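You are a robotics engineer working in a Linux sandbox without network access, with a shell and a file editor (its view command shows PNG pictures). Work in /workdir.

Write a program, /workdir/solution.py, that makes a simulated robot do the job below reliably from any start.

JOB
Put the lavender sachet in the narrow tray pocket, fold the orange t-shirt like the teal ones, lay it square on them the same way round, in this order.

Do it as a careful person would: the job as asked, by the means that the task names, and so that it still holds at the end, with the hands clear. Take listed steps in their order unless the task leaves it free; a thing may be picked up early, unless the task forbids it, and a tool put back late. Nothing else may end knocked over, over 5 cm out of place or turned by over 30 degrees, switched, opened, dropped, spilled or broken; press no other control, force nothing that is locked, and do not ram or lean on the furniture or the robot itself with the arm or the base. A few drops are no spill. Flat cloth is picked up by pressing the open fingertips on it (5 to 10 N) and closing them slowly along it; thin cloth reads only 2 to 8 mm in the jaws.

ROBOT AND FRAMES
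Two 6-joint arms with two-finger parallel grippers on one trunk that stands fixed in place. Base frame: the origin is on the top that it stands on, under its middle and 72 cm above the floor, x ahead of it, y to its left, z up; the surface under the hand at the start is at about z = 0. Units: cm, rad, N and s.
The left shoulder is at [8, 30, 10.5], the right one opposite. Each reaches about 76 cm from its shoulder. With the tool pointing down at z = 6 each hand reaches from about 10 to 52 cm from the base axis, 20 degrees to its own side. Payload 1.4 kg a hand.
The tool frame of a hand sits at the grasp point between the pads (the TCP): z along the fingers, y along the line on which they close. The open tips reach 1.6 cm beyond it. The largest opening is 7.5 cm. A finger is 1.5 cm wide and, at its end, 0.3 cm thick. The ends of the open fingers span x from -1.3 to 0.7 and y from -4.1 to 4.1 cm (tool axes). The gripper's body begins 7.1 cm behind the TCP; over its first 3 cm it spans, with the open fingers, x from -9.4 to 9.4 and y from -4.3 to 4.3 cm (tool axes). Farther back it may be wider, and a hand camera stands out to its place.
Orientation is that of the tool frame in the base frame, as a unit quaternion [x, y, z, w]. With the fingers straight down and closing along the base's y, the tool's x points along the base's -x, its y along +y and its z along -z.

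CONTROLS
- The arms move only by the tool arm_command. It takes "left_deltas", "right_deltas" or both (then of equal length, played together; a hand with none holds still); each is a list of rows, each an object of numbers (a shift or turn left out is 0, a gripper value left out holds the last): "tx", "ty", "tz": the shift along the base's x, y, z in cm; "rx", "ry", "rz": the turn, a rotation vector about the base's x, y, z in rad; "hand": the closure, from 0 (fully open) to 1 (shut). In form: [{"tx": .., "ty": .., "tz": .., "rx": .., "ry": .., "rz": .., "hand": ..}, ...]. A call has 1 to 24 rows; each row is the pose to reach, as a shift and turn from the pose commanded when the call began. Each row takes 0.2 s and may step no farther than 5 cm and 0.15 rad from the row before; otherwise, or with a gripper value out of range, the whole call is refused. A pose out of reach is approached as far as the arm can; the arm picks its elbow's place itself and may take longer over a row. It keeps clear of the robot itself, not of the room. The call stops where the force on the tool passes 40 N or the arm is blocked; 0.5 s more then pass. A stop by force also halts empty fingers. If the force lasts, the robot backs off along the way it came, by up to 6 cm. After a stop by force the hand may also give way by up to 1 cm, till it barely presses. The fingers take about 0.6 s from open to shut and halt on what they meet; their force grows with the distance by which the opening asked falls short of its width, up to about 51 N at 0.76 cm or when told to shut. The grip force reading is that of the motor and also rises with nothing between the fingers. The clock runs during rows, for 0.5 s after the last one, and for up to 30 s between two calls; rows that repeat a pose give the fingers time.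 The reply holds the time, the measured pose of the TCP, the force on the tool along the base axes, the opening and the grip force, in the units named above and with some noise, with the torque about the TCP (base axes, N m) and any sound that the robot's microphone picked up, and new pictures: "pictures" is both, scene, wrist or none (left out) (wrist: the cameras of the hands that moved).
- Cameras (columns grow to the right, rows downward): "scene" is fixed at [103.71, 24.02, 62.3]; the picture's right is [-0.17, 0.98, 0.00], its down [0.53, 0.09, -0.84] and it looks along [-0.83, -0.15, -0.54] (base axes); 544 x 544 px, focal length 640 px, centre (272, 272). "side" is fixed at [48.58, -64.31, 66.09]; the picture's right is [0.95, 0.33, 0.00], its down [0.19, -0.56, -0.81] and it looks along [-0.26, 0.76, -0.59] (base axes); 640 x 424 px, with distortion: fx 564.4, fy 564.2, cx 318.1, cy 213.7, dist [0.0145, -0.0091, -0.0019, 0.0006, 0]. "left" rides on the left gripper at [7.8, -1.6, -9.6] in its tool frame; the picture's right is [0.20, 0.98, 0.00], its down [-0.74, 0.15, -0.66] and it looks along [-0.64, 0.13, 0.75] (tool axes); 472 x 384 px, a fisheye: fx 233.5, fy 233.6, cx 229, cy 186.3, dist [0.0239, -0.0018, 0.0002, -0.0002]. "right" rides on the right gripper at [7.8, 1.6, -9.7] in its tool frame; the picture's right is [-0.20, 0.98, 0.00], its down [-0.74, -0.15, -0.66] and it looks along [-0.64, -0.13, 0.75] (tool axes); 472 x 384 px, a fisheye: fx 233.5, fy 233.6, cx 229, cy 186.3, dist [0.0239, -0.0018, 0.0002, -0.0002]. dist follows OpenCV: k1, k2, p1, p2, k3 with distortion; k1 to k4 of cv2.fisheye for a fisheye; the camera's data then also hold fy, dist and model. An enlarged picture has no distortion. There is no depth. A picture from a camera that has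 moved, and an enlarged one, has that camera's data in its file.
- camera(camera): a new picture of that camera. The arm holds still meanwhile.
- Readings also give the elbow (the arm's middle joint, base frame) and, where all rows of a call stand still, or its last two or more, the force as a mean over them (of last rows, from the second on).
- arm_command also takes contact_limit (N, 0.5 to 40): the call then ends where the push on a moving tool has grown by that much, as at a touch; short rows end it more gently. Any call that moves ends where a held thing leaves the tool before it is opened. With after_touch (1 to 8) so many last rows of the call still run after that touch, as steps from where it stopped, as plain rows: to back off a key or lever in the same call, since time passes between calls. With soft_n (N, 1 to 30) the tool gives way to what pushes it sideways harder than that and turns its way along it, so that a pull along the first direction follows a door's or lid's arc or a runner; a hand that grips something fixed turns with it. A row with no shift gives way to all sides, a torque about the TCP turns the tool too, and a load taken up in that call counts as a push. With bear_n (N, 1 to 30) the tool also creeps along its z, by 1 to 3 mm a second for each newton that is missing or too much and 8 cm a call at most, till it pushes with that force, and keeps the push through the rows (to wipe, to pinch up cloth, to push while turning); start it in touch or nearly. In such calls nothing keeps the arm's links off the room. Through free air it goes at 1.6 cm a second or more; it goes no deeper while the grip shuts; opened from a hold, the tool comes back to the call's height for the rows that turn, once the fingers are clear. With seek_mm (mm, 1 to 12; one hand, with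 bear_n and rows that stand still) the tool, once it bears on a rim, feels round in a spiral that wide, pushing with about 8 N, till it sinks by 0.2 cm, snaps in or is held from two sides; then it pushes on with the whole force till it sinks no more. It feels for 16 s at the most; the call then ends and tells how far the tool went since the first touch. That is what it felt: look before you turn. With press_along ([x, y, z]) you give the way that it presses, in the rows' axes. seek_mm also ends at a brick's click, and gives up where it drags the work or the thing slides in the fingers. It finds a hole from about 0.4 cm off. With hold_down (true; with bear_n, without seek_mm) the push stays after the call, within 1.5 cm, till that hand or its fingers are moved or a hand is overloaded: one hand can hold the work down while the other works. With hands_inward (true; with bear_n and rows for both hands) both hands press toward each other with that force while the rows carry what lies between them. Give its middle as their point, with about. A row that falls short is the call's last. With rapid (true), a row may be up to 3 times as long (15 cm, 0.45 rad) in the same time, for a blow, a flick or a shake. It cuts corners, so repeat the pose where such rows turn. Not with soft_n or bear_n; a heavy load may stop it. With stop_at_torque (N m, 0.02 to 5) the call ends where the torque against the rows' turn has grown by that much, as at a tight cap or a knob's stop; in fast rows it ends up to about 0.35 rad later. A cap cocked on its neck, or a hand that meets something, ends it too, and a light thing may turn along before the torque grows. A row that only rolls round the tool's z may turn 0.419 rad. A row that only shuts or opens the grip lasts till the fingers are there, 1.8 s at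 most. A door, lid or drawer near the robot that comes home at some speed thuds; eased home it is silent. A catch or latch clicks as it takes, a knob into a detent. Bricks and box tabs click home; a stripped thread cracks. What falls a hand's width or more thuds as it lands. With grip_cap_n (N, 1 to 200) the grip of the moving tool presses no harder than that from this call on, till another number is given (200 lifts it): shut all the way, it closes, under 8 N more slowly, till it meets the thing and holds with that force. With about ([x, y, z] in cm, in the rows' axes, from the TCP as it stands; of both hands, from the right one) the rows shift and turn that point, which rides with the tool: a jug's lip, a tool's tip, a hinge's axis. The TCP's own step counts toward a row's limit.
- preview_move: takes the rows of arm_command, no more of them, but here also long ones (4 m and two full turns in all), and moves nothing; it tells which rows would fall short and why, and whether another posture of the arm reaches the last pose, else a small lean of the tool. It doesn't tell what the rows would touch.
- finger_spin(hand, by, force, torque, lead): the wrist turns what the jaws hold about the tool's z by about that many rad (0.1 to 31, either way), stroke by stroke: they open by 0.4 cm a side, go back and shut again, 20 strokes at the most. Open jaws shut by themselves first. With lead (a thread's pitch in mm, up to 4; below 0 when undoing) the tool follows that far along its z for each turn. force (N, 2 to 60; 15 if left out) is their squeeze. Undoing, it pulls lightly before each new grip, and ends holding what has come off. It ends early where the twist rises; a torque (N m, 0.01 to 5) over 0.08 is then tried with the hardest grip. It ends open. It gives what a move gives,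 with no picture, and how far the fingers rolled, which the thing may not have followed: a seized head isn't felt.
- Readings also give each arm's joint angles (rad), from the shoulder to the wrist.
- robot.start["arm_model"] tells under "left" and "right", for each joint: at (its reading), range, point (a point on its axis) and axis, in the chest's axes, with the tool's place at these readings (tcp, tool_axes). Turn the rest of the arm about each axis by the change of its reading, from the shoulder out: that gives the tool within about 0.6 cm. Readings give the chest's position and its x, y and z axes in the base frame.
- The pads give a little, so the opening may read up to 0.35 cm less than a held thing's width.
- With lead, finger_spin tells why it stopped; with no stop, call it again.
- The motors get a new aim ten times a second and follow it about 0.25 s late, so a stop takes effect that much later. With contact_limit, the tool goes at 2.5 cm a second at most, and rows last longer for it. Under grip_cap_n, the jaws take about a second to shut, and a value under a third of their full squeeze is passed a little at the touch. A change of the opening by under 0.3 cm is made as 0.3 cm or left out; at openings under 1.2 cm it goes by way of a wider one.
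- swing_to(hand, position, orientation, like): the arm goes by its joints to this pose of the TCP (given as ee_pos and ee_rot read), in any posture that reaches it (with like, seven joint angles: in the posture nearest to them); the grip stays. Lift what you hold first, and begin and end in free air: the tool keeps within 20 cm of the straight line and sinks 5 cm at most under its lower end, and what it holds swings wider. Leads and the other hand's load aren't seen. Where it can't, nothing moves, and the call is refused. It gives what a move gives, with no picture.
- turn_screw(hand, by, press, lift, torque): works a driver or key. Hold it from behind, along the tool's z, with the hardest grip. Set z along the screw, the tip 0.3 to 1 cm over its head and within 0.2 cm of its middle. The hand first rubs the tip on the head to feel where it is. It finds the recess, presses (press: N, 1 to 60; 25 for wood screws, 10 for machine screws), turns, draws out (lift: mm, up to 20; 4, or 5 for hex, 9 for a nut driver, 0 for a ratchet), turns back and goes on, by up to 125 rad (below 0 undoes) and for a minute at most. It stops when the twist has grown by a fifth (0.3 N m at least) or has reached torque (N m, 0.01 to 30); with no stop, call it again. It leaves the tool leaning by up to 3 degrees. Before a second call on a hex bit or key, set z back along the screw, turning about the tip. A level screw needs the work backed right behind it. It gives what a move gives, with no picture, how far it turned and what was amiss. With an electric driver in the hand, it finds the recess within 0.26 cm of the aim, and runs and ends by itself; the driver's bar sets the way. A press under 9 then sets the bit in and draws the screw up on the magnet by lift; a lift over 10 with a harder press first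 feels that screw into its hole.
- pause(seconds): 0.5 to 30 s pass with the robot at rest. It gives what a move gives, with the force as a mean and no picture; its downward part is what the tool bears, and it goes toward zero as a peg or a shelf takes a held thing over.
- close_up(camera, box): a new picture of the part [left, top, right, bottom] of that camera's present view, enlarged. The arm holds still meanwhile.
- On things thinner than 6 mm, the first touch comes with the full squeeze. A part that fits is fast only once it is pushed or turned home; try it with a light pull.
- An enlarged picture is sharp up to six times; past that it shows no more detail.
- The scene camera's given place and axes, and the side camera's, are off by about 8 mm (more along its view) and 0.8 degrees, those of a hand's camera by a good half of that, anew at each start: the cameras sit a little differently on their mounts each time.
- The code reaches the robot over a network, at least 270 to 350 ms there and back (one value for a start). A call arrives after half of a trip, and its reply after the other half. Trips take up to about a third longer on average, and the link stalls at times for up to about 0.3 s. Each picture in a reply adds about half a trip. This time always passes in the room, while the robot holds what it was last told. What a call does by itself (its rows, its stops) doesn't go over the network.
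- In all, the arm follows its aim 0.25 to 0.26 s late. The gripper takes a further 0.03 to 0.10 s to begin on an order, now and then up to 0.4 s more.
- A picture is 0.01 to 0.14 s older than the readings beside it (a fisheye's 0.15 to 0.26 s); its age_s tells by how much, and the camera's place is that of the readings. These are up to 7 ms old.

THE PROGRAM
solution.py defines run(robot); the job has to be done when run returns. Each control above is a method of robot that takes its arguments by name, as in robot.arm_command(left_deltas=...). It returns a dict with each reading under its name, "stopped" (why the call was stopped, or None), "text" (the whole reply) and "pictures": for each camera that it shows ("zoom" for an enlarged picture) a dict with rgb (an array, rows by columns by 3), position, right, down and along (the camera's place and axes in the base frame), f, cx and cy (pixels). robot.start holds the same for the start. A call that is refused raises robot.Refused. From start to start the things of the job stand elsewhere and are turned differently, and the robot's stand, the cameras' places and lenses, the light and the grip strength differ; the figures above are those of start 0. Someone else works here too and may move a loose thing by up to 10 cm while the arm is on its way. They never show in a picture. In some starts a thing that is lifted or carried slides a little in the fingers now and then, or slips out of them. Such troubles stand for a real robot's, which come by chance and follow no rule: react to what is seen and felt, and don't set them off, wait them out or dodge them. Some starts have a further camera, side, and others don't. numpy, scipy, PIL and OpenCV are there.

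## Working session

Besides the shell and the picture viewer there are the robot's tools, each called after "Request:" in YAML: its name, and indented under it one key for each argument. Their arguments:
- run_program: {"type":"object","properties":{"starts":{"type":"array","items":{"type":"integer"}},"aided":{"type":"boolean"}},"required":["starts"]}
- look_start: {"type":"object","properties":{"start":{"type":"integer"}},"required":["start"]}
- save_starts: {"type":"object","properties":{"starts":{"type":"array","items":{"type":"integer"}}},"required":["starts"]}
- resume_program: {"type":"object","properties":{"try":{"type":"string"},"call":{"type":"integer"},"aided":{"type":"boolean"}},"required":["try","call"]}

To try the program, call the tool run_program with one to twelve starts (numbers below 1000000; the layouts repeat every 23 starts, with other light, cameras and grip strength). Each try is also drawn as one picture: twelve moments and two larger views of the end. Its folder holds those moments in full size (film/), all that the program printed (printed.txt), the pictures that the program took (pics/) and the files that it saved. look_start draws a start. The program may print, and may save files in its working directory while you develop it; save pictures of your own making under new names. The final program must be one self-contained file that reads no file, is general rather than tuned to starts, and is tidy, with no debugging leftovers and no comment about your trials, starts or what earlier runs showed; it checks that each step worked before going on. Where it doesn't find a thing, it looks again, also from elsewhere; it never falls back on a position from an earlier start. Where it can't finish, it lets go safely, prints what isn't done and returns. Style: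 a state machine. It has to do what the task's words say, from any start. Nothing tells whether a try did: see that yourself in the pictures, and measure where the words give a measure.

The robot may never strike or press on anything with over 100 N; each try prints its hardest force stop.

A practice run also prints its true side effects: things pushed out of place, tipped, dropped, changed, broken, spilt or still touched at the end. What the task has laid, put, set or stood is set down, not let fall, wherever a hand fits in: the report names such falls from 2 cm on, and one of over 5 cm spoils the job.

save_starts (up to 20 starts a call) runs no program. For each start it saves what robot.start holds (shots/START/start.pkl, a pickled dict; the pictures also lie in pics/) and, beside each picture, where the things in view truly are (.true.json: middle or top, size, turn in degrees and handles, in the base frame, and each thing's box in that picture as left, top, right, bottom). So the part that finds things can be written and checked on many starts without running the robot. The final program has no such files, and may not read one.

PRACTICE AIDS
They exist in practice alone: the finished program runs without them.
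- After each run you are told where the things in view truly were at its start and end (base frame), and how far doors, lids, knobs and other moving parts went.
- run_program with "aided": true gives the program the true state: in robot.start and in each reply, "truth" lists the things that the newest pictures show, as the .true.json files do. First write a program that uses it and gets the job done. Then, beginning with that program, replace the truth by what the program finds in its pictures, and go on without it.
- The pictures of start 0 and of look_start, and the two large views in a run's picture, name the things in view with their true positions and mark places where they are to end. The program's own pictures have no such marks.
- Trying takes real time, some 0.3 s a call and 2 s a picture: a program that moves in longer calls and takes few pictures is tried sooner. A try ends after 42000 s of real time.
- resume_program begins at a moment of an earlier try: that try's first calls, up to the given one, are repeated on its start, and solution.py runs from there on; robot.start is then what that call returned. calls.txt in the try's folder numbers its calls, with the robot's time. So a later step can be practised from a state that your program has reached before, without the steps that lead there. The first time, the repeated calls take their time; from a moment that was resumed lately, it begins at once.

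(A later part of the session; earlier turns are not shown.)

```bash
cd /workdir && for n in 7 21; do echo == $n; awk '/STATE stack/,0' runs/029_start$n/log.txt | grep -v -e PIC -e ^END | cut -c1-250 | head -48; done; echo == 9; awk '/STATE fold_in_half/,/letting/' runs/029_start9/log.txt | grep -v -e PIC -e ^END -e TRUTH | cut -c1-250 | head -16; echo == 18;  awk '/STATE fold_in_half/,/STATE check_fold/' runs/029_start18/log.txt | grep -v -e PIC -e ^END -e TRUTH | cut -c1-250 | head -16
```

```text
== 7
STATE stack frame [18.3, -11.6, 6.7]
[219.0 real 5] n8 gap15.5 l cmd[26.0, 14.8, 19.0] at[26.3, 14.6, 18.9] Fz3.6 w7.5 r cmd[26.0, -37.2, 19.0] at[26.0, -37.0, 18.8] Fz-3.5 w3.43 
  PILE err s 2.4 t 0.9 yaw 0.3 pocket 2.4
[221.7 real 6] n6 gap42.4 l cmd[39.9, 21.7, 9.0] at[39.3, 21.4, 9.0] Fz-2.2 w7.5 left
  PILE err s -0.3 t 0.4 yaw 0.3 pocket -0.3
[223.4 real 7] n3 gap48.2 l cmd[37.2, 21.2, 9.0] at[37.2, 21.1, 8.6] Fz1.7 w7.5 left
  PILE err s -0.5 t 0.2 yaw 0.3 pocket -0.5
  CAL [44.9, 21.7] moved [-2.9, -0.6] w 1.0 
  extents [-1.2, 19.8, -10.4, 7.1]
  extents [3.0, 6.0, -10.3, 7.7]
[227.0 real 12] n10 gap6.7 l cmd[22.1, -5.5, 5.5] at[22.3, -5.5, 6.0] Fz1.6 w6.9 r cmd[23.7, -19.2, 5.5] at[24.0, -19.4, 5.8] Fz2.6 w6.8 right/left
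  GRIP left [22.0, -4.4] moved [0.1, -1.0]  yaw 7 z [0.02, -0.2, -0.98]
  GRIP right [23.9, -20.4] moved [-0.1, 0.9]  yaw 7 z [-0.02, 0.2, -0.98]
[231.6 real 167] n16 gap2.0 l cmd[22.5, -8.9, -0.2] at[22.5, -9.5, 0.6] Fz3.4 w0.97 r cmd[23.3, -15.8, -0.2] at[23.3, -15.6, 1.0] Fz10.3 w0.73 
[233.7 real 154] n6 gap2.4 l cmd[27.1, -8.1, 10.6] at[26.8, -8.0, 10.0] Fz-3.2 w0.97 r cmd[27.9, -15.6, 10.2] at[27.6, -15.5, 10.1] Fz-2.5 w0.72 
  FAULT the controller broke the call off; the robot may have moved | time_s: 241.2 left_ee_pos: [34.9, 24.61, 15.82] left_ee_rot: [0.03, 0.955, -0.294, -0.003] left_force: [-1.5, -0.2, -0.4] left_mean force: [-0.21, -0.46, -0.46] left_ft_torque: [0.
[241.2 real 695] n24 gap3.2 l cmd[35.2, 24.2, 14.1] at[34.9, 23.7, 14.5] Fz-0.4 w0.96 r cmd[34.8, 16.7, 14.8] at[34.7, 17.6, 15.0] Fz2.8 w0.72 
TROUBLE stack the controller broke the call off; the robot may have moved
[243.1 real 152] n5 gap2.3 l cmd[34.9, 0.8, 14.5] at[34.7, 1.3, 14.3] Fz-2.5 w0.96 r cmd[34.7, -5.3, 15.0] at[34.6, -5.7, 14.9] Fz0.4 w0.72 
[244.6 real 106] n3 gap2.3 l cmd[34.9, 0.8, 2.0] at[34.8, 1.1, 2.7] Fz1.8 w0.96 r cmd[34.7, -5.3, 2.0] at[34.9, -5.7, 2.6] Fz2.6 w0.72 
[247.1 real 131] n7 gap2.3 l cmd[34.9, 0.8, 9.0] at[34.9, 1.2, 8.2] Fz-3.6 w2.78 r cmd[34.7, -5.3, 9.0] at[34.8, -5.7, 8.5] Fz-2.8 w2.83 
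[249.8 real 50] n8 gap7.6 l cmd[26.0, 14.8, 19.0] at[26.2, 14.7, 18.6] Fz-3.2 w2.78 r cmd[26.0, -37.2, 19.0] at[26.0, -37.3, 19.1] Fz-4.9 w2.83 
STATE check_fold frame [18.3, -11.6, 6.7]
TRUTH check_fold 249.8 94 {"name": "orange t-shirt", "centre": [37.5, -1.9, 1.9], "corners": [[26.3, 5.5, 0.2], [27.2, -9.5, 1.2], [45.8, -9.4, 2.9], [44.1, 6.5, 4.0]], "top_z": 5.4, "own_corners": [[26.5, -6.2, 0.6], [31.1, 6.6, 1.0], [41.7, 3.4, 1.
  extents [10.3, 31.0, -1.1, 16.7]
[254.0 real 12] n10 gap12.5 l cmd[27.3, -11.0, 15.0] at[27.8, -10.7, 15.4] Fz-5.4 w7.5 left
STATE stack frame [18.3, -11.6, 3.8]
[256.7 real 8] n8 gap15.2 l cmd[26.0, 14.8, 19.0] at[26.4, 14.6, 18.9] Fz3.7 w7.5 r cmd[26.0, -37.2, 19.0] at[26.0, -37.4, 19.1] Fz-2.6 w2.83 
  PILE err s 2.1 t 0.8 yaw 0.5 pocket 2.1
[259.3 real 8] n6 gap42.4 l cmd[39.7, 21.7, 9.0] at[39.1, 21.6, 9.2] Fz-1.7 w7.5 left
  PILE err s -0.3 t 0.3 yaw 0.5 pocket -0.3
[261.0 real 8] n3 gap48.2 l cmd[37.2, 21.2, 9.0] at[37.3, 21.5, 8.9] Fz1.6 w7.5 left
  PILE err s -0.7 t 0.2 yaw 0.5 pocket -0.7
  CAL [44.7, 21.7] moved [-2.9, -0.6] w 1.0 
  extents [9.9, 30.6, 0.0, 17.5]
CRASH Traceback (most recent call last):
  File "solution.py", line 1503, in run
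    job.run()
    ~~~~~~~^^
  File "solution.py", line 918, in run
    state = state()
  File "solution.py", line 1483, in g
    try: return f(self)
                ~^^^^^^
  File "solution.py", line 1306, in stack
    sides = self.extents(shirt, self.packet[abs(shirt.s(self.packet) - held) < 1.5])[:1:-1]
            ~~~~~~~~~~~~^^^^^^^^^^^^^^^^^^^^^^^^^^^^^^^^^^^^^^^^^^^^^^^^^^^^^^^^^^^^
  File "solution.py", line 1431, in extents
== 21
STATE stack frame [17.2, -15.4, -0.2]
[234.2 real 5] n8 gap15.0 l cmd[26.0, 11.5, 19.0] at[26.4, 11.3, 19.0] Fz4.1 w7.47 r cmd[26.0, -40.5, 19.0] at[25.8, -40.2, 18.9] Fz-3.2 w3.38 
  PILE err s -0.8 t -0.3 yaw 1.4 pocket -0.7
[236.9 real 6] n6 gap40.6 l cmd[36.5, 18.7, 9.0] at[36.1, 18.7, 9.1] Fz-1.8 w7.47 left
  PILE err s 0.3 t -0.2 yaw 1.4 pocket 0.3
  CAL [41.5, 18.8] moved [1.1, 0.0] w 1.0 
  extents [-5.8, 17.8, -10.2, 10.0]
  extents [2.0, 5.0, -9.6, 10.2]
[240.5 real 9] n10 gap7.2 l cmd[20.7, -7.6, 5.5] at[21.1, -7.5, 6.0] Fz2.1 w7.47 r cmd[20.7, -22.6, 5.5] at[20.9, -22.8, 5.9] Fz2.1 w7.5 right/left
  GRIP left [20.7, -6.0] moved [-0.0, -0.8]  yaw 0 z [-0.0, -0.2, -0.98]
  GRIP right [20.7, -24.8] moved [0.0, 0.2]  yaw 1 z [-0.1, 0.2, -0.98]
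[245.0 real 173] n16 gap3.3 l cmd[20.7, -11.3, -0.2] at[20.8, -12.2, 1.7] Fz6.1 w0.89 r cmd[20.7, -19.5, -0.2] at[20.9, -19.3, 0.6] Fz8.5 w0.76 
[247.1 real 142] n6 gap3.7 l cmd[25.0, -11.0, 10.0] at[24.9, -10.6, 9.8] Fz-2.1 w0.87 r cmd[25.0, -19.8, 9.4] at[24.7, -20.0, 9.1] Fz-1.9 w0.75 
  FAULT the controller broke the call off; the robot may have moved | time_s: 254.6 left_ee_pos: [37.08, 23.79, 15.9] left_ee_rot: [0.02, 0.962, -0.274, 0.003] left_force: [-0.4, 0.3, -0.7] left_mean force: [-0.38, 0.0, -0.18] left_ft_torque: [0.1, 0
[254.6 real 695] n24 gap4.5 l cmd[37.1, 22.5, 14.2] at[37.1, 22.9, 14.5] Fz-0.7 w0.87 r cmd[36.7, 13.7, 14.8] at[36.6, 13.7, 15.2] Fz-0.4 w0.75 
TROUBLE stack the controller broke the call off; the robot may have moved
[256.7 real 175] n6 gap5.3 l cmd[37.1, -2.5, 14.5] at[36.8, -2.1, 14.6] Fz-4.0 w0.87 r cmd[36.6, -11.8, 15.2] at[37.1, -11.8, 14.5] Fz-0.7 w0.75 
[258.2 real 108] n3 gap5.3 l cmd[37.1, -2.5, 2.0] at[37.2, -2.6, 2.7] Fz2.9 w0.87 r cmd[36.6, -11.8, 2.0] at[36.9, -11.9, 2.2] Fz2.7 w0.75 
[270.5 real 398] n7 gap5.3 l cmd[37.1, -2.5, 9.0] at[37.1, -2.6, 8.1] Fz-3.1 w2.79 r cmd[36.6, -11.8, 9.0] at[36.5, -12.0, 8.3] Fz-2.7 w2.83 
[272.8 real 39] n7 gap10.9 l cmd[26.0, 11.5, 19.0] at[26.3, 11.1, 18.8] Fz1.5 w2.79 r cmd[26.0, -40.5, 19.0] at[26.2, -40.4, 18.6] Fz-0.5 w2.83 
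STATE check_fold frame [17.2, -15.4, -0.2]
TRUTH check_fold 272.8 102 {"name": "orange t-shirt", "centre": [39.4, -7.0, 1.7], "corners": [[28.4, 0.7, 1.6], [29.6, -16.2, 0.3], [48.8, -15.6, 0.9], [48.2, 3.2, 0.8]], "top_z": 5.3, "own_corners": [[31.3, -11.1, 0.5], [33.4, -2.9, 1.0], [39.0, -1
  extents [10.6, 32.8, -2.1, 17.7]
[276.9 real 11] n10 gap12.6 l cmd[26.2, -15.2, 15.0] at[26.5, -15.3, 15.4] Fz-3.8 w7.48 left
STATE stack frame [17.2, -15.4, 1.0]
[279.5 real 9] n8 gap15.2 l cmd[26.0, 11.5, 19.0] at[26.5, 11.2, 19.0] Fz2.8 w7.48 r cmd[26.0, -40.5, 19.0] at[26.2, -40.5, 18.7] Fz-1.6 w2.83 
  PILE err s -0.6 t -0.3 yaw 1.3 pocket -0.5
[282.1 real 9] n6 gap40.6 l cmd[36.7, 18.6, 9.0] at[36.4, 18.5, 9.3] Fz-1.7 w7.48 left
  PILE err s 0.3 t -0.2 yaw 1.3 pocket 0.4
  CAL [41.7, 18.7] moved [0.9, 0.1] w 1.0 
  extents [10.8, 33.0, -2.7, 17.2]
CRASH Traceback (most recent call last):
  File "solution.py", line 1503, in run
    job.run()
    ~~~~~~~^^
  File "solution.py", line 918, in run
    state = state()
  File "solution.py", line 1483, in g
    try: return f(self)
                ~^^^^^^
  File "solution.py", line 1306, in stack
    sides = self.extents(shirt, self.packet[abs(shirt.s(self.packet) - held) < 1.5])[:1:-1]
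            ~~~~~~~~~~~~^^^^^^^^^^^^^^^^^^^^^^^^^^^^^^^^^^^^^^^^^^^^^^^^^^^^^^^^^^^^
  File "solution.py", line 1431, in extents
    v = _extents(frame, points); log('  extents', r1(v)); return v
  File "solution.py", line 1274, in extents
    return (*np.percentile(frame.s(points), [0.5, 99]), *np.percentile(frame.t(points), [0.7, 99.3]))
             ~~~~~~~~~~~~~^^^^^^^^^^^^^^^^^^^^^^^^^^^^
== 9
STATE fold_in_half frame [15.7, -13.3, 0.4]
  HEM [0.0, -0.4]
  collar [[42.4, 4.5], [41.7, -6.2]]
  SHOULDERS [[40.7, 7.2], [40.4, -6.7]]
[188.7 real 13] n13 gap8.2 l cmd[55.6, -7.2, 4.8] at[55.6, -7.4, 6.1] Fz2.0 w4.61 r cmd[55.2, -20.0, 4.8] at[55.5, -20.4, 5.7] Fz1.6 w4.7 right/left
  GRIP left [56.2, -6.6] moved [-0.2, 0.0]  yaw -51 z [0.38, -0.61, -0.7]
  GRIP right [56.0, -20.5] moved [-0.1, 0.0]  yaw 58 z [0.27, 0.59, -0.76]
[192.8 real 98] n13 gap7.8 l cmd[55.4, -7.2, -0.9] at[56.0, -8.2, 0.6] Fz3.6 w0.29 r cmd[55.1, -20.0, -0.9] at[55.5, -19.5, 0.4] Fz1.8 w0.29 
  BLIND l st[40.5, 7.2] off0.0 rock0.24 yaw-38 z[0.25, -0.7, -0.67] y[0.78, 0.56, -0.3] r st[40.3, -6.7] off0.0 rock0.24 yaw47 z[0.11, 0.67, -0.73] y[-0.84, 0.46, 0.3]
[197.9 real 210] n20 gap4.0 l cmd[13.8, -6.8, 3.0] at[14.1, -7.6, 4.0] Fz2.3 w0.29 r cmd[14.3, -20.2, 3.0] at[14.7, -19.6, 3.3] Fz1.8 w0.29 
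  LAND l [13.8, -6.8, 3.0] yaw-79 z[0.09, -0.47, -0.88] y[0.98, 0.19, 0.0] r [14.3, -20.2, 3.0] yaw95 z[-0.44, 0.29, -0.85] y[-0.89, -0.23, 0.39]
[200.5 real 151] n9 gap1.9 l cmd[10.9, -7.4, 10.5] at[10.9, -7.3, 9.8] Fz-3.0 w3.39 r cmd[12.4, -17.5, 10.5] at[12.5, -17.8, 10.1] Fz-2.6 w3.39 
STATE check_fold frame [15.7, -13.7, -0.2]
TROUBLE check_fold the right hand cannot reach [ 16.  -23.2  12.8]
STATE check_fold frame [15.7, -13.7, -0.2]
TROUBLE check_fold the right hand cannot reach [ 16.  -23.2  12.8]
== 18
STATE fold_in_half frame [12.4, -9.5, 0.3]
  HEM [0.0, -0.6]
  collar [[42.9, 5.1], [42.2, -5.3]]
  SHOULDERS [[41.6, 6.5], [40.4, -7.3]]
[203.7 real 11] n12 gap5.3 l cmd[53.1, -3.5, 4.8] at[53.0, -3.3, 5.9] Fz3.1 w4.43 r cmd[52.0, -16.3, 4.8] at[52.3, -16.6, 5.7] Fz0.8 w4.6 right/left
  GRIP left [53.8, -3.0] moved [-0.1, -0.0]  yaw -57 z [0.28, -0.58, -0.76]
  GRIP right [53.0, -16.8] moved [0.1, 0.0]  yaw 60 z [0.18, 0.45, -0.88]
[207.7 real 62] n13 gap5.3 l cmd[52.9, -3.5, -0.9] at[53.2, -4.2, 0.6] Fz0.9 w0.24 r cmd[52.1, -16.3, -0.9] at[52.3, -15.7, 0.6] Fz1.7 w0.32 
  BLIND l st[41.5, 6.5] off0.0 rock0.24 yaw-46 z[0.12, -0.67, -0.73] y[0.83, 0.47, -0.3] r st[40.5, -7.3] off0.0 rock0.24 yaw53 z[-0.01, 0.55, -0.84] y[-0.84, 0.45, 0.3]
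[212.8 real 169] n20 gap2.2 l cmd[10.2, -3.9, 3.0] at[10.5, -4.3, 3.6] Fz2.7 w0.23 r cmd[11.7, -17.2, 3.0] at[11.8, -17.1, 3.3] Fz1.9 w0.31 
  LAND l [10.2, -3.9, 3.0] yaw-167 z[-0.54, -0.38, -0.75] y[0.37, -0.91, 0.2] r [11.7, -17.2, 3.0] yaw110 z[-0.5, 0.16, -0.85] y[-0.8, -0.46, 0.39]
  FAULT stopped in row 6 (right hand): the arm was blocked (arm near the robot's body); the commanded pose is now the measured one | time_s: 214.7 left_ee_pos: [11.28, -3.24, 4.48] left_ee_rot: [0.924, 0.146, -0.317, 0.158] left_force: [-0.5, -0.2, -
[214.7 real 63] n9 gap1.6 l cmd[10.4, -3.5, 10.5] at[10.4, -3.9, 3.3] Fz-0.1 w3.43 r cmd[9.7, -16.5, 10.5] at[10.7, -17.8, 3.2] Fz-1.1 w3.44 
TROUBLE fold_in_half stopped in row 6 (right hand): the arm was blocked (arm near the robot's body); the commanded pose is now the measured one
[219.5 real 75] n19 gap4.8 l cmd[26.0, 17.5, 19.0] at[25.9, 17.3, 18.8] Fz-5.0 w3.43 r cmd[26.0, -34.5, 19.0] at[26.2, -34.2, 18.9] Fz-2.0 w3.44 
STATE check_fold frame [12.4, -10.1, 1.0]
```

```bash
cd /workdir && ls && wc -l src/*.py && cat build.sh
```

```text
build.sh
chk.py
dev
fin.py
hf.py
mont.py
pics
pk.py
pk2.py
prof.py
pull.py
runs
sf.py
sh.py
sheet.py
sheet2.py
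shots
solution.py
src
src_014
src_015
src_016
src_017
src_018
src_021
src_024
src_025
src_027
src_028
src_029
start0
t_top.py
top.py
  272 src/a_kin.py
  104 src/b_arms.py
  307 src/c_see.py
  665 src/d_job.py
 1348 total
#!/bin/bash
# build.sh [extra dev files]: no arguments = the final program
cd /workdir && cat src/a_kin.py src/b_arms.py src/c_see.py src/d_job.py "$@" > solution.py
```

```bash
cd /workdir && cat src/a_kin.py src/b_arms.py
```

```text
"""Puts the sachet in the tray's pocket, then spreads, folds and stacks the t-shirt.

Lengths are in cm, angles in rad, and the position of a hand is that of its fingertips.
"""
import math
from collections import Counter, namedtuple

import cv2
import numpy as np
from scipy import ndimage
from scipy.spatial.transform import Rotation


class Trouble(Exception):
    """A step did not go as planned."""


class Slipped(Trouble):
    """What a hand held has left its fingers."""


# ---------------------------------------------------------------- geometry

HANDS = ('left', 'right')
SIDE = {'left': 1.0, 'right': -1.0}
OTHER = {'left': 'right', 'right': 'left'}
DOWN = np.diag([-1.0, 1.0, -1.0])
UP = np.array([0.0, 0.0, 1.0])


def wrap(a):
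    return (a + math.pi) % (2 * math.pi) - math.pi


def norm(v):
    return np.linalg.norm(v, axis=-1)


def unit(v):
    return np.asarray(v, float) / (norm(v) + 1e-9)


def angle(v):
    return math.atan2(v[1], v[0])


def heading(a):
    return np.array([math.cos(a), math.sin(a)])


def left_of(v):
    return np.array([-v[1], v[0]])


def at(xy, z):
    return np.array([xy[0], xy[1], z], float)


def turn(vector):
    return Rotation.from_rotvec(vector).as_matrix()


def turn_between(start, end):
    return Rotation.from_matrix(end @ start.T).as_rotvec()


def lean(R, toward, by):
    """R with the fingers swung toward a level direction."""
    return turn([by * toward[1], -by * toward[0], 0.0]) @ R


def tool(yaw):
    """Fingers straight down, the camera looking along `yaw` and the jaws closing across it."""
    return turn([0, 0, yaw]) @ DOWN


class Frame:
    """Level axes: s runs along `along`, t to its left."""

    def __init__(self, origin, along):
        self.origin, self.along = np.asarray(origin, float), unit(along)
        self.across = left_of(self.along)

    def point(self, s, t=0.0):
        return self.origin + s * self.along + t * self.across

    def s(self, xy):
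        return (xy - self.origin) @ self.along

    def t(self, xy):
        return (xy - self.origin) @ self.across

    def covers(self, xy, size, margin=0.0):
        return (abs(self.s(xy)) < size[0] / 2 + margin) & (abs(self.t(xy)) < size[1] / 2 + margin)


# ---------------------------------------------------------------- reach and clearance

BASE = {'left': np.array([6.0, 30.0]), 'right': np.array([6.0, -30.0])}
UPPER, FORE, BEND, WRIST, TOOL_Z, TOOL_X, TIP = 26.4, 25.22, 0.2402, 7.4, 18.23, 4.41, 1.6
Q_LOW = np.array([-2.4, -1.45, 0.3, -1.49, -1.45, -2.0])
Q_HIGH = np.array([2.4, 2.0, 2.8, 1.49, 1.45, 2.0])

# Spheres that cover the left arm: link, place in the link's axes, radius. The last two are its camera.
SPHERES = np.array([
    (0, 0, 0, -8.5, 4.6), (0, 2.5, 0, 0.6, 4.7), (0, 7.9, 0, -4.1, 1.9),
    (1, 0, 0, 3.1, 5.1), (1, 0.6, 0, 8.7, 3.7), (1, 0, 0, 15, 3.6), (1, 0, 0, 20, 3.4), (1, 0, 0, 26.4, 4.3),
    (2, -4, 0, 5, 3.3), (2, -3, 0, 10, 3.3), (2, -2, 0, 15, 2.8), (2, -1, 0, 20, 2.6),
    (2, 0, 3, 25.2, 3), (2, 0, -3, 25.2, 3),
    (3, -4, 0, 2.5, 2.8), (3, -4.7, 0, 7.4, 2.8), (3, -8.5, 0, 7.6, 3), (4, 0, 0, 0.5, 3), (4, 0, 0, 4.2, 2.8),
    (5, 0, 2.6, -1.4, 0.7), (5, 0, -2.6, -1.4, 0.7), (5, -2.4, 3, -4.6, 1.4), (5, -2.4, -3, -4.6, 1.4),
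    (5, -7.6, 2.9, -9.8, 2.1), (5, -7.6, -2.9, -9.8, 2.1), (5, -1.2, 3.3, -9.4, 2), (5, -1.2, -3.3, -9.4, 2),
    (5, 3.7, -1.1, -14.3, 1.3), (5, 7.7, -1.7, -12, 1.8)])
LINK, RADIUS = SPHERES[:, 0].astype(int), SPHERES[:, 4]
WHOLE_ARM, SHOULDER, GRIPPER, GRIPPER_BODY = slice(None), slice(0, 6), slice(-10, None), slice(-6, None)


def small_turns():
    """Rotations of growing size, finely spaced at first."""
    fine, coarse = (np.mgrid[-n:n + 1, -n:n + 1, -n:n + 1].reshape(3, -1).T * step for n, step in ((7, 0.035), (14, 0.11)))
    vectors = np.vstack([fine, coarse[norm(coarse) > 0.25]])
    return turn(vectors[np.argsort(norm(vectors), kind='stable')[:12000]])


NUDGES = small_turns()


def azimuth(hand, p):
    return angle(np.asarray(p[:2]) - BASE[hand])


def droop(hand, p):
    """How far an arm that reaches to p bends down under its weight, which its readings don't show."""
    return 3.3e-4 * norm(p[:2] - BASE[hand]) ** 2


def off_base(hand, p):
    """The position nearest p that is far enough from the arm's base, and from the trunk, for a hand at that height."""
    for centre, least in ((BASE[hand], min(10.5 + 0.35 * p[2], 14.0)), (np.zeros(2), 11.0)):
        p = at(centre + unit(p[:2] - centre) * max(norm(p[:2] - centre), least), p[2])
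    return p


def clear_of_base(y, by):
    """The least x at which a place at this y lies that far from the right arm's base."""
    return BASE['right'][0] + math.sqrt(max(by ** 2 - (y - BASE['right'][1]) ** 2, 0))


def farthest_x(hand, y, z):
    """How far ahead a hand gets at this y and z."""
    radius = 2.0 + math.sqrt(74.0 ** 2 - (z - 10.5) ** 2)
    return BASE[hand][0] + math.sqrt(radius ** 2 - (y - BASE[hand][1]) ** 2)


def joints(hand, p, R):
    """Joint angles for fingertip poses of any leading shape; zero where the wrist is over the base."""
    wrist = p - TOOL_Z * R[..., 2] - TOOL_X * R[..., 0]
    offset, z = wrist[..., :2] - BASE[hand], R[..., 2]
    yaw, radius = np.arctan2(offset[..., 1], offset[..., 0]), norm(offset)
    c, s = np.cos(yaw), np.sin(yaw)
    side = np.arcsin(np.clip(c * z[..., 1] - s * z[..., 0], -1, 1))
    pitch = (np.arctan2(c * z[..., 0] + s * z[..., 1], z[..., 2]) + 1) % (2 * math.pi) - 1
    r, h = radius - WRIST * np.sin(pitch) - 2.0, wrist[..., 2] - WRIST * np.cos(pitch) - 10.5
    elbow = np.arccos(np.clip((r * r + h * h - UPPER ** 2 - FORE ** 2) / (2 * UPPER * FORE), -1, 1))
    shoulder = np.arctan2(r, h) - np.arctan2(FORE * np.sin(elbow), UPPER + FORE * np.cos(elbow))
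    unrolled = np.stack([np.cos(pitch) * c, np.cos(pitch) * s, -np.sin(pitch)], -1)
    roll = np.arctan2(-(unrolled * R[..., 1]).sum(-1), (unrolled * R[..., 0]).sum(-1))
    return np.stack([yaw, shoulder, elbow, pitch - shoulder - elbow - BEND, side, roll], -1) * (radius > 3.0)[..., None]


def spheres(hand, p, R):
    """Centres of the spheres that cover an arm."""
    q = joints(hand, p, R)
    c, s, o = np.cos(q[..., 0]), np.sin(q[..., 0]), np.zeros_like(q[..., 0])
    out, left, up = np.stack([c, s, o], -1), np.stack([-s, c, o], -1), np.stack([o, o, o + 1], -1)

    def pitched(a):
        cos, sin = np.cos(a)[..., None], np.sin(a)[..., None]
        return np.stack([cos * out - sin * up, left, sin * out + cos * up], -1)

    axes = [pitched(a) for a in (o, q[..., 1], q[..., 1:3].sum(-1), q[..., 1:4].sum(-1) + BEND)]
    axes += [np.stack([axes[3][..., 0], np.cross(R[..., 2], axes[3][..., 0]), R[..., 2]], -1), R + 0 * axes[0]]
    origins = [at(BASE[hand], 10.5) + 0 * out]
    for step in (2 * out, UPPER * axes[1][..., 2], FORE * axes[2][..., 2], WRIST * axes[3][..., 2]):
        origins.append(origins[-1] + step)
    origins.append(p + 0 * out)
    local = SPHERES[:, 1:4].copy()
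    local[-2:, 1] *= SIDE[hand]
    return np.stack(origins, -2)[..., LINK, :] + (np.stack(axes, -3)[..., LINK, :, :] @ local[..., None])[..., 0]


def gap(a, b, part_a=WHOLE_ARM, part_b=WHOLE_ARM):
    """Least distance between two sets of spheres."""
    a, b = a[..., part_a, :], b[..., part_b, :]
    squared = (a * a).sum(-1)[..., :, None] + (b * b).sum(-1)[..., None, :] - 2 * a @ np.swapaxes(b, -1, -2)
    return (np.sqrt(np.maximum(squared, 0)) - RADIUS[part_a, None] - RADIUS[part_b]).min((-1, -2))


def attitudes(inward, tilt=0.0, dip=0.0, loose=False, turned=(-1, 1), firm=1.0):
    """Orientations that close about along `inward`, each with a cost.

    The hand leans across its jaws by about `tilt`, and along them by `dip`, which lowers the outer finger; if `loose`, by about that.
    `turned` lists the sides (+1: left of `inward`) to which its camera may look.
    """
    swerves = [0, -0.12, 0.12, -0.25, 0.25, -0.45, 0.45, -0.7, 0.7, -1.0, 1.0]
    dips = dip + np.arange(-1.0, 0.7, 0.2) if loose else [dip]
    swerve, side, t, d = (v.ravel() for v in np.meshgrid(swerves, turned, np.arange(-0.8, 0.81, 0.1), dips))
    yaw = angle(inward) + swerve + side * math.pi / 2
    R = Rotation.from_euler('ZXY', np.c_[yaw, -side * d, -t]).as_matrix() @ DOWN
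    cost = firm * abs(swerve) + 0.8 * abs(t - tilt) + 1.5 * np.maximum(-t, 0) * (not loose) + 1.5 * abs(d - dip)
    return R, cost


class Space:
    """Tells which hand poses are within reach and clear of the robot, the table, what stands on it and a wall beside it."""

    def __init__(self):
        self.blocks, self.wall = [], np.inf

    def height(self, xy):
        z = np.zeros(xy.shape[:-1])
        for frame, size in self.blocks:
            z = np.maximum(z, size[2] * frame.covers(xy, size, 1.5))
        return z

    def allows(self, hand, p, R, margin=0.0, other=None):
        q = joints(hand, p, R)
        ok = ((q > Q_LOW + margin) & (q < Q_HIGH - margin)).all(-1)
        if ok.any():
            c = spheres(hand, np.broadcast_to(p, R.shape[:-1])[ok], R[ok])
            body, pole = c[:, GRIPPER_BODY], np.where(c[..., 2] - RADIUS < 10, 6.0, 3.5)
            clear = gap(c, c, GRIPPER, SHOULDER) > 1.3 + 15 * margin
            clear &= ((norm(c[..., :2]) - RADIUS > pole) & (c[..., 1] + RADIUS < self.wall)).all(-1)
            clear &= (body[..., 2] - RADIUS[GRIPPER_BODY] > self.height(body[..., :2]) + 0.3).all(-1)
            if other is not None:
                clear &= gap(c, other[ok] if other.ndim == 3 else other) > 1.2 + 15 * margin
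            ok[ok] = clear
        return ok

    def fit(self, hand, p, R, margin=0.0, other=None):
        """An allowed orientation near R: leant outward if that helps, else turned any way."""
        leant = turn(np.arange(0, 2.2, 0.025)[:, None] * at(-left_of(heading(azimuth(hand, p))), 0)) @ R
        q = joints(hand, p, leant)
        R = leant[((q > Q_LOW + margin) & (q < Q_HIGH - margin))[:, 1:4].all(-1).argmax()]
        for nudges in np.split(NUDGES, [1, 100, 500, 1500, 3500, 7000]):
            ok = self.allows(hand, p, nudges @ R, margin, other)
            if ok.any():
                return nudges[ok.argmax()] @ R
        raise Trouble(f'the {hand} hand cannot reach {np.round(p, 1)}')

    def choose(self, wishes, other=None):
        """The cheapest orientations that suit one or both hands. wishes: hand -> (positions, orientations, costs)."""
        options = {}
        for hand, (positions, R, cost) in wishes.items():
            cost = cost + 0.05 * abs(joints(hand, positions[0], R)[:, 5])
            for p in positions:
                ok = self.allows(hand, p, R, 0.03, other)
                R, cost = R[ok], cost[ok]
                if not len(R):
                    raise Trouble(f'the {hand} hand cannot work at {np.round(p, 1)}')
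            order = np.argsort(cost)
            order = np.r_[order[:50], order[50::1 + len(order) // 60]]
            options[hand] = R[order], cost[order], spheres(hand, positions[0], R[order])
        if len(options) == 1:
            return {hand: R[0] for hand, (R, _, _) in options.items()}
        (R_left, cost_left, left), (R_right, cost_right, right) = options['left'], options['right']
        room = gap(left[:, None], right[None])
        total = np.where(room > 1.8, cost_left[:, None] + cost_right + 0.15 * np.maximum(3.5 - room, 0), np.inf)
        i, j = np.unravel_index(total.argmin(), total.shape)
        if np.isinf(total[i, j]):
            raise Trouble("the hands are in each other's way")
        return {'left': R_left[i], 'right': R_right[j]}


# ---------------------------------------------------------------- motion

# One hand's goal in a step: what is None stays as it is, and the step takes at least `rows` rows.
To = namedtuple('To', 'p R jaws rows', defaults=(None, None, None, 1))
WIDE_OPEN = 7.5


class Arms:
    """Moves the fingertips along straight lines, turning the hands where they must to stay clear."""

    def __init__(self, robot):
        self.robot, self.reading, self.space = robot, dict(robot.start, pictures=dict(robot.start['pictures'])), Space()
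        self.aim = {hand: self.pose(hand) for hand in HANDS}
        self.jaws = {hand: self.width(hand) for hand in HANDS}

    def pose(self, hand):
        R = Rotation.from_quat(self.reading[hand + '_ee_rot']).as_matrix()
        return np.array(self.reading[hand + '_ee_pos'], float) + TIP * R[:, 2], R

    def width(self, hand):
        return self.reading[hand + '_grip_width']

    def choose(self, wishes):
        resting = [spheres(hand, *self.aim[hand]) for hand in HANDS if hand not in wishes]
        return self.space.choose(wishes, *resting)

    def move(self, *steps, stride=4.7, look=False, **options):
        """Plays steps, each a dict of hand -> To; with `look`, the hands come to rest and take pictures."""
        rows = self.plan(steps, stride)
        if look:
            rows = {hand: poses + poses[-1:] * 2 for hand, poses in rows.items()}
        count = max(map(len, rows.values()))
        for i in range(0, count, 24):
            if look and i + 24 >= count:
                options['pictures'] = 'wrist'
            self.send({hand: poses[i:i + 24] for hand, poses in rows.items()}, options)

    def plan(self, steps, stride):
        hands = [hand for hand in HANDS if any(hand in step for step in steps)]
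        rows = {hand: [(*self.aim[hand], self.jaws[hand])] for hand in hands}
        for step in steps:
            start = {hand: To(*rows[hand][-1]) for hand in hands}
            goal = {hand: To(*(a if b is None else b for a, b in zip(start[hand], step.get(hand, To())))) for hand in hands}
            ends = {hand: (np.array([goal[hand].p], float), np.array([goal[hand].R])) for hand in hands}
            self.make_feasible(ends, 0.02)
            shift = {hand: ends[hand][0][0] - start[hand].p for hand in hands}
            spin = {hand: turn_between(start[hand].R, ends[hand][1][0]) for hand in hands}
            n = math.ceil(max(max(goal[hand].rows, norm(shift[hand]) / stride, norm(spin[hand]) / 0.14) for hand in hands))
            f = np.arange(1, n + 1)[:, None] / n
            line = {hand: (start[hand].p + f * shift[hand], turn(f * spin[hand]) @ start[hand].R) for hand in hands}
            self.make_feasible(line, 0.0)
            for hand in hands:
                rows[hand] += zip(*line[hand], start[hand].jaws + f[:, 0] * (goal[hand].jaws - start[hand].jaws))
        return self.subdivided(rows)

    def make_feasible(self, poses, margin):
        """Turns the hands in rows of poses as far as needed; the arm that reaches less far gives way."""
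        order = sorted(poses, key=lambda hand: -norm(poses[hand][0][-1, :2] - BASE[hand]))
        second = OTHER[order[0]]
        other = spheres(second, *poses.get(second, self.aim[second]))
        if second in poses:
            other[:, SHOULDER.stop - 1:, 2] = 1000.0
        for hand in order:
            ps, Rs = poses[hand]
            for i in np.nonzero(~self.space.allows(hand, ps, Rs, margin, other))[0]:
                Rs[i] = self.space.fit(hand, ps[i], Rs[i], margin, other[i] if other.ndim == 3 else other)
            other = spheres(hand, ps, Rs)

    @staticmethod
    def subdivided(rows):
        """Splits rows that turn farther than the robot accepts."""
        out = {hand: [] for hand in rows}
        for i in range(1, max(map(len, rows.values()))):
            spin = {hand: turn_between(poses[i - 1][1], poses[i][1]) for hand, poses in rows.items()}
            n = max(1, *(math.ceil(norm(v) / 0.148) for v in spin.values()))
            for hand, poses in rows.items():
                (p0, R0, jaws0), (p1, _, jaws1) = poses[i - 1:i + 1]
                for f in np.arange(1, n + 1) / n:
                    out[hand].append((p0 + f * (p1 - p0), turn(f * spin[hand]) @ R0, jaws0 + f * (jaws1 - jaws0)))
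        return out

    def send(self, rows, options):
        deltas = {}
        for hand, poses in rows.items():
            p0, R0 = self.aim[hand]
            values = [(*(p - p0 - TIP * (R - R0)[:, 2]), *turn_between(R0, R), np.clip(1 - jaws / WIDE_OPEN, 0, 1))
                      for p, R, jaws in poses]
            deltas[hand + '_deltas'] = [dict(zip(('tx', 'ty', 'tz', 'rx', 'ry', 'rz', 'hand'), map(float, v))) for v in values]
        try:
            reply = self.robot.arm_command(**deltas, **options)
            fault = reply['stopped'] or ('a hand fell short' if 'out of reach' in reply['text'] else None)
        except self.robot.Refused as refusal:
            reply, fault = self.robot.pause(seconds=0.5), str(refusal)
        self.reading.update(reply, pictures=dict(reply.get('pictures') or {}))
        for hand, poses in rows.items():
            if fault:
                gripping = self.jaws[hand] == poses[-1][2] == 0 or self.width(hand) < 1.2
                self.aim[hand], self.jaws[hand] = self.pose(hand), 0.0 if gripping else self.width(hand)
            else:
                self.aim[hand], self.jaws[hand] = poses[-1][:2], poses[-1][2]
        if fault:
            raise (Slipped if 'left the tool' in fault else Trouble)(fault)
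```

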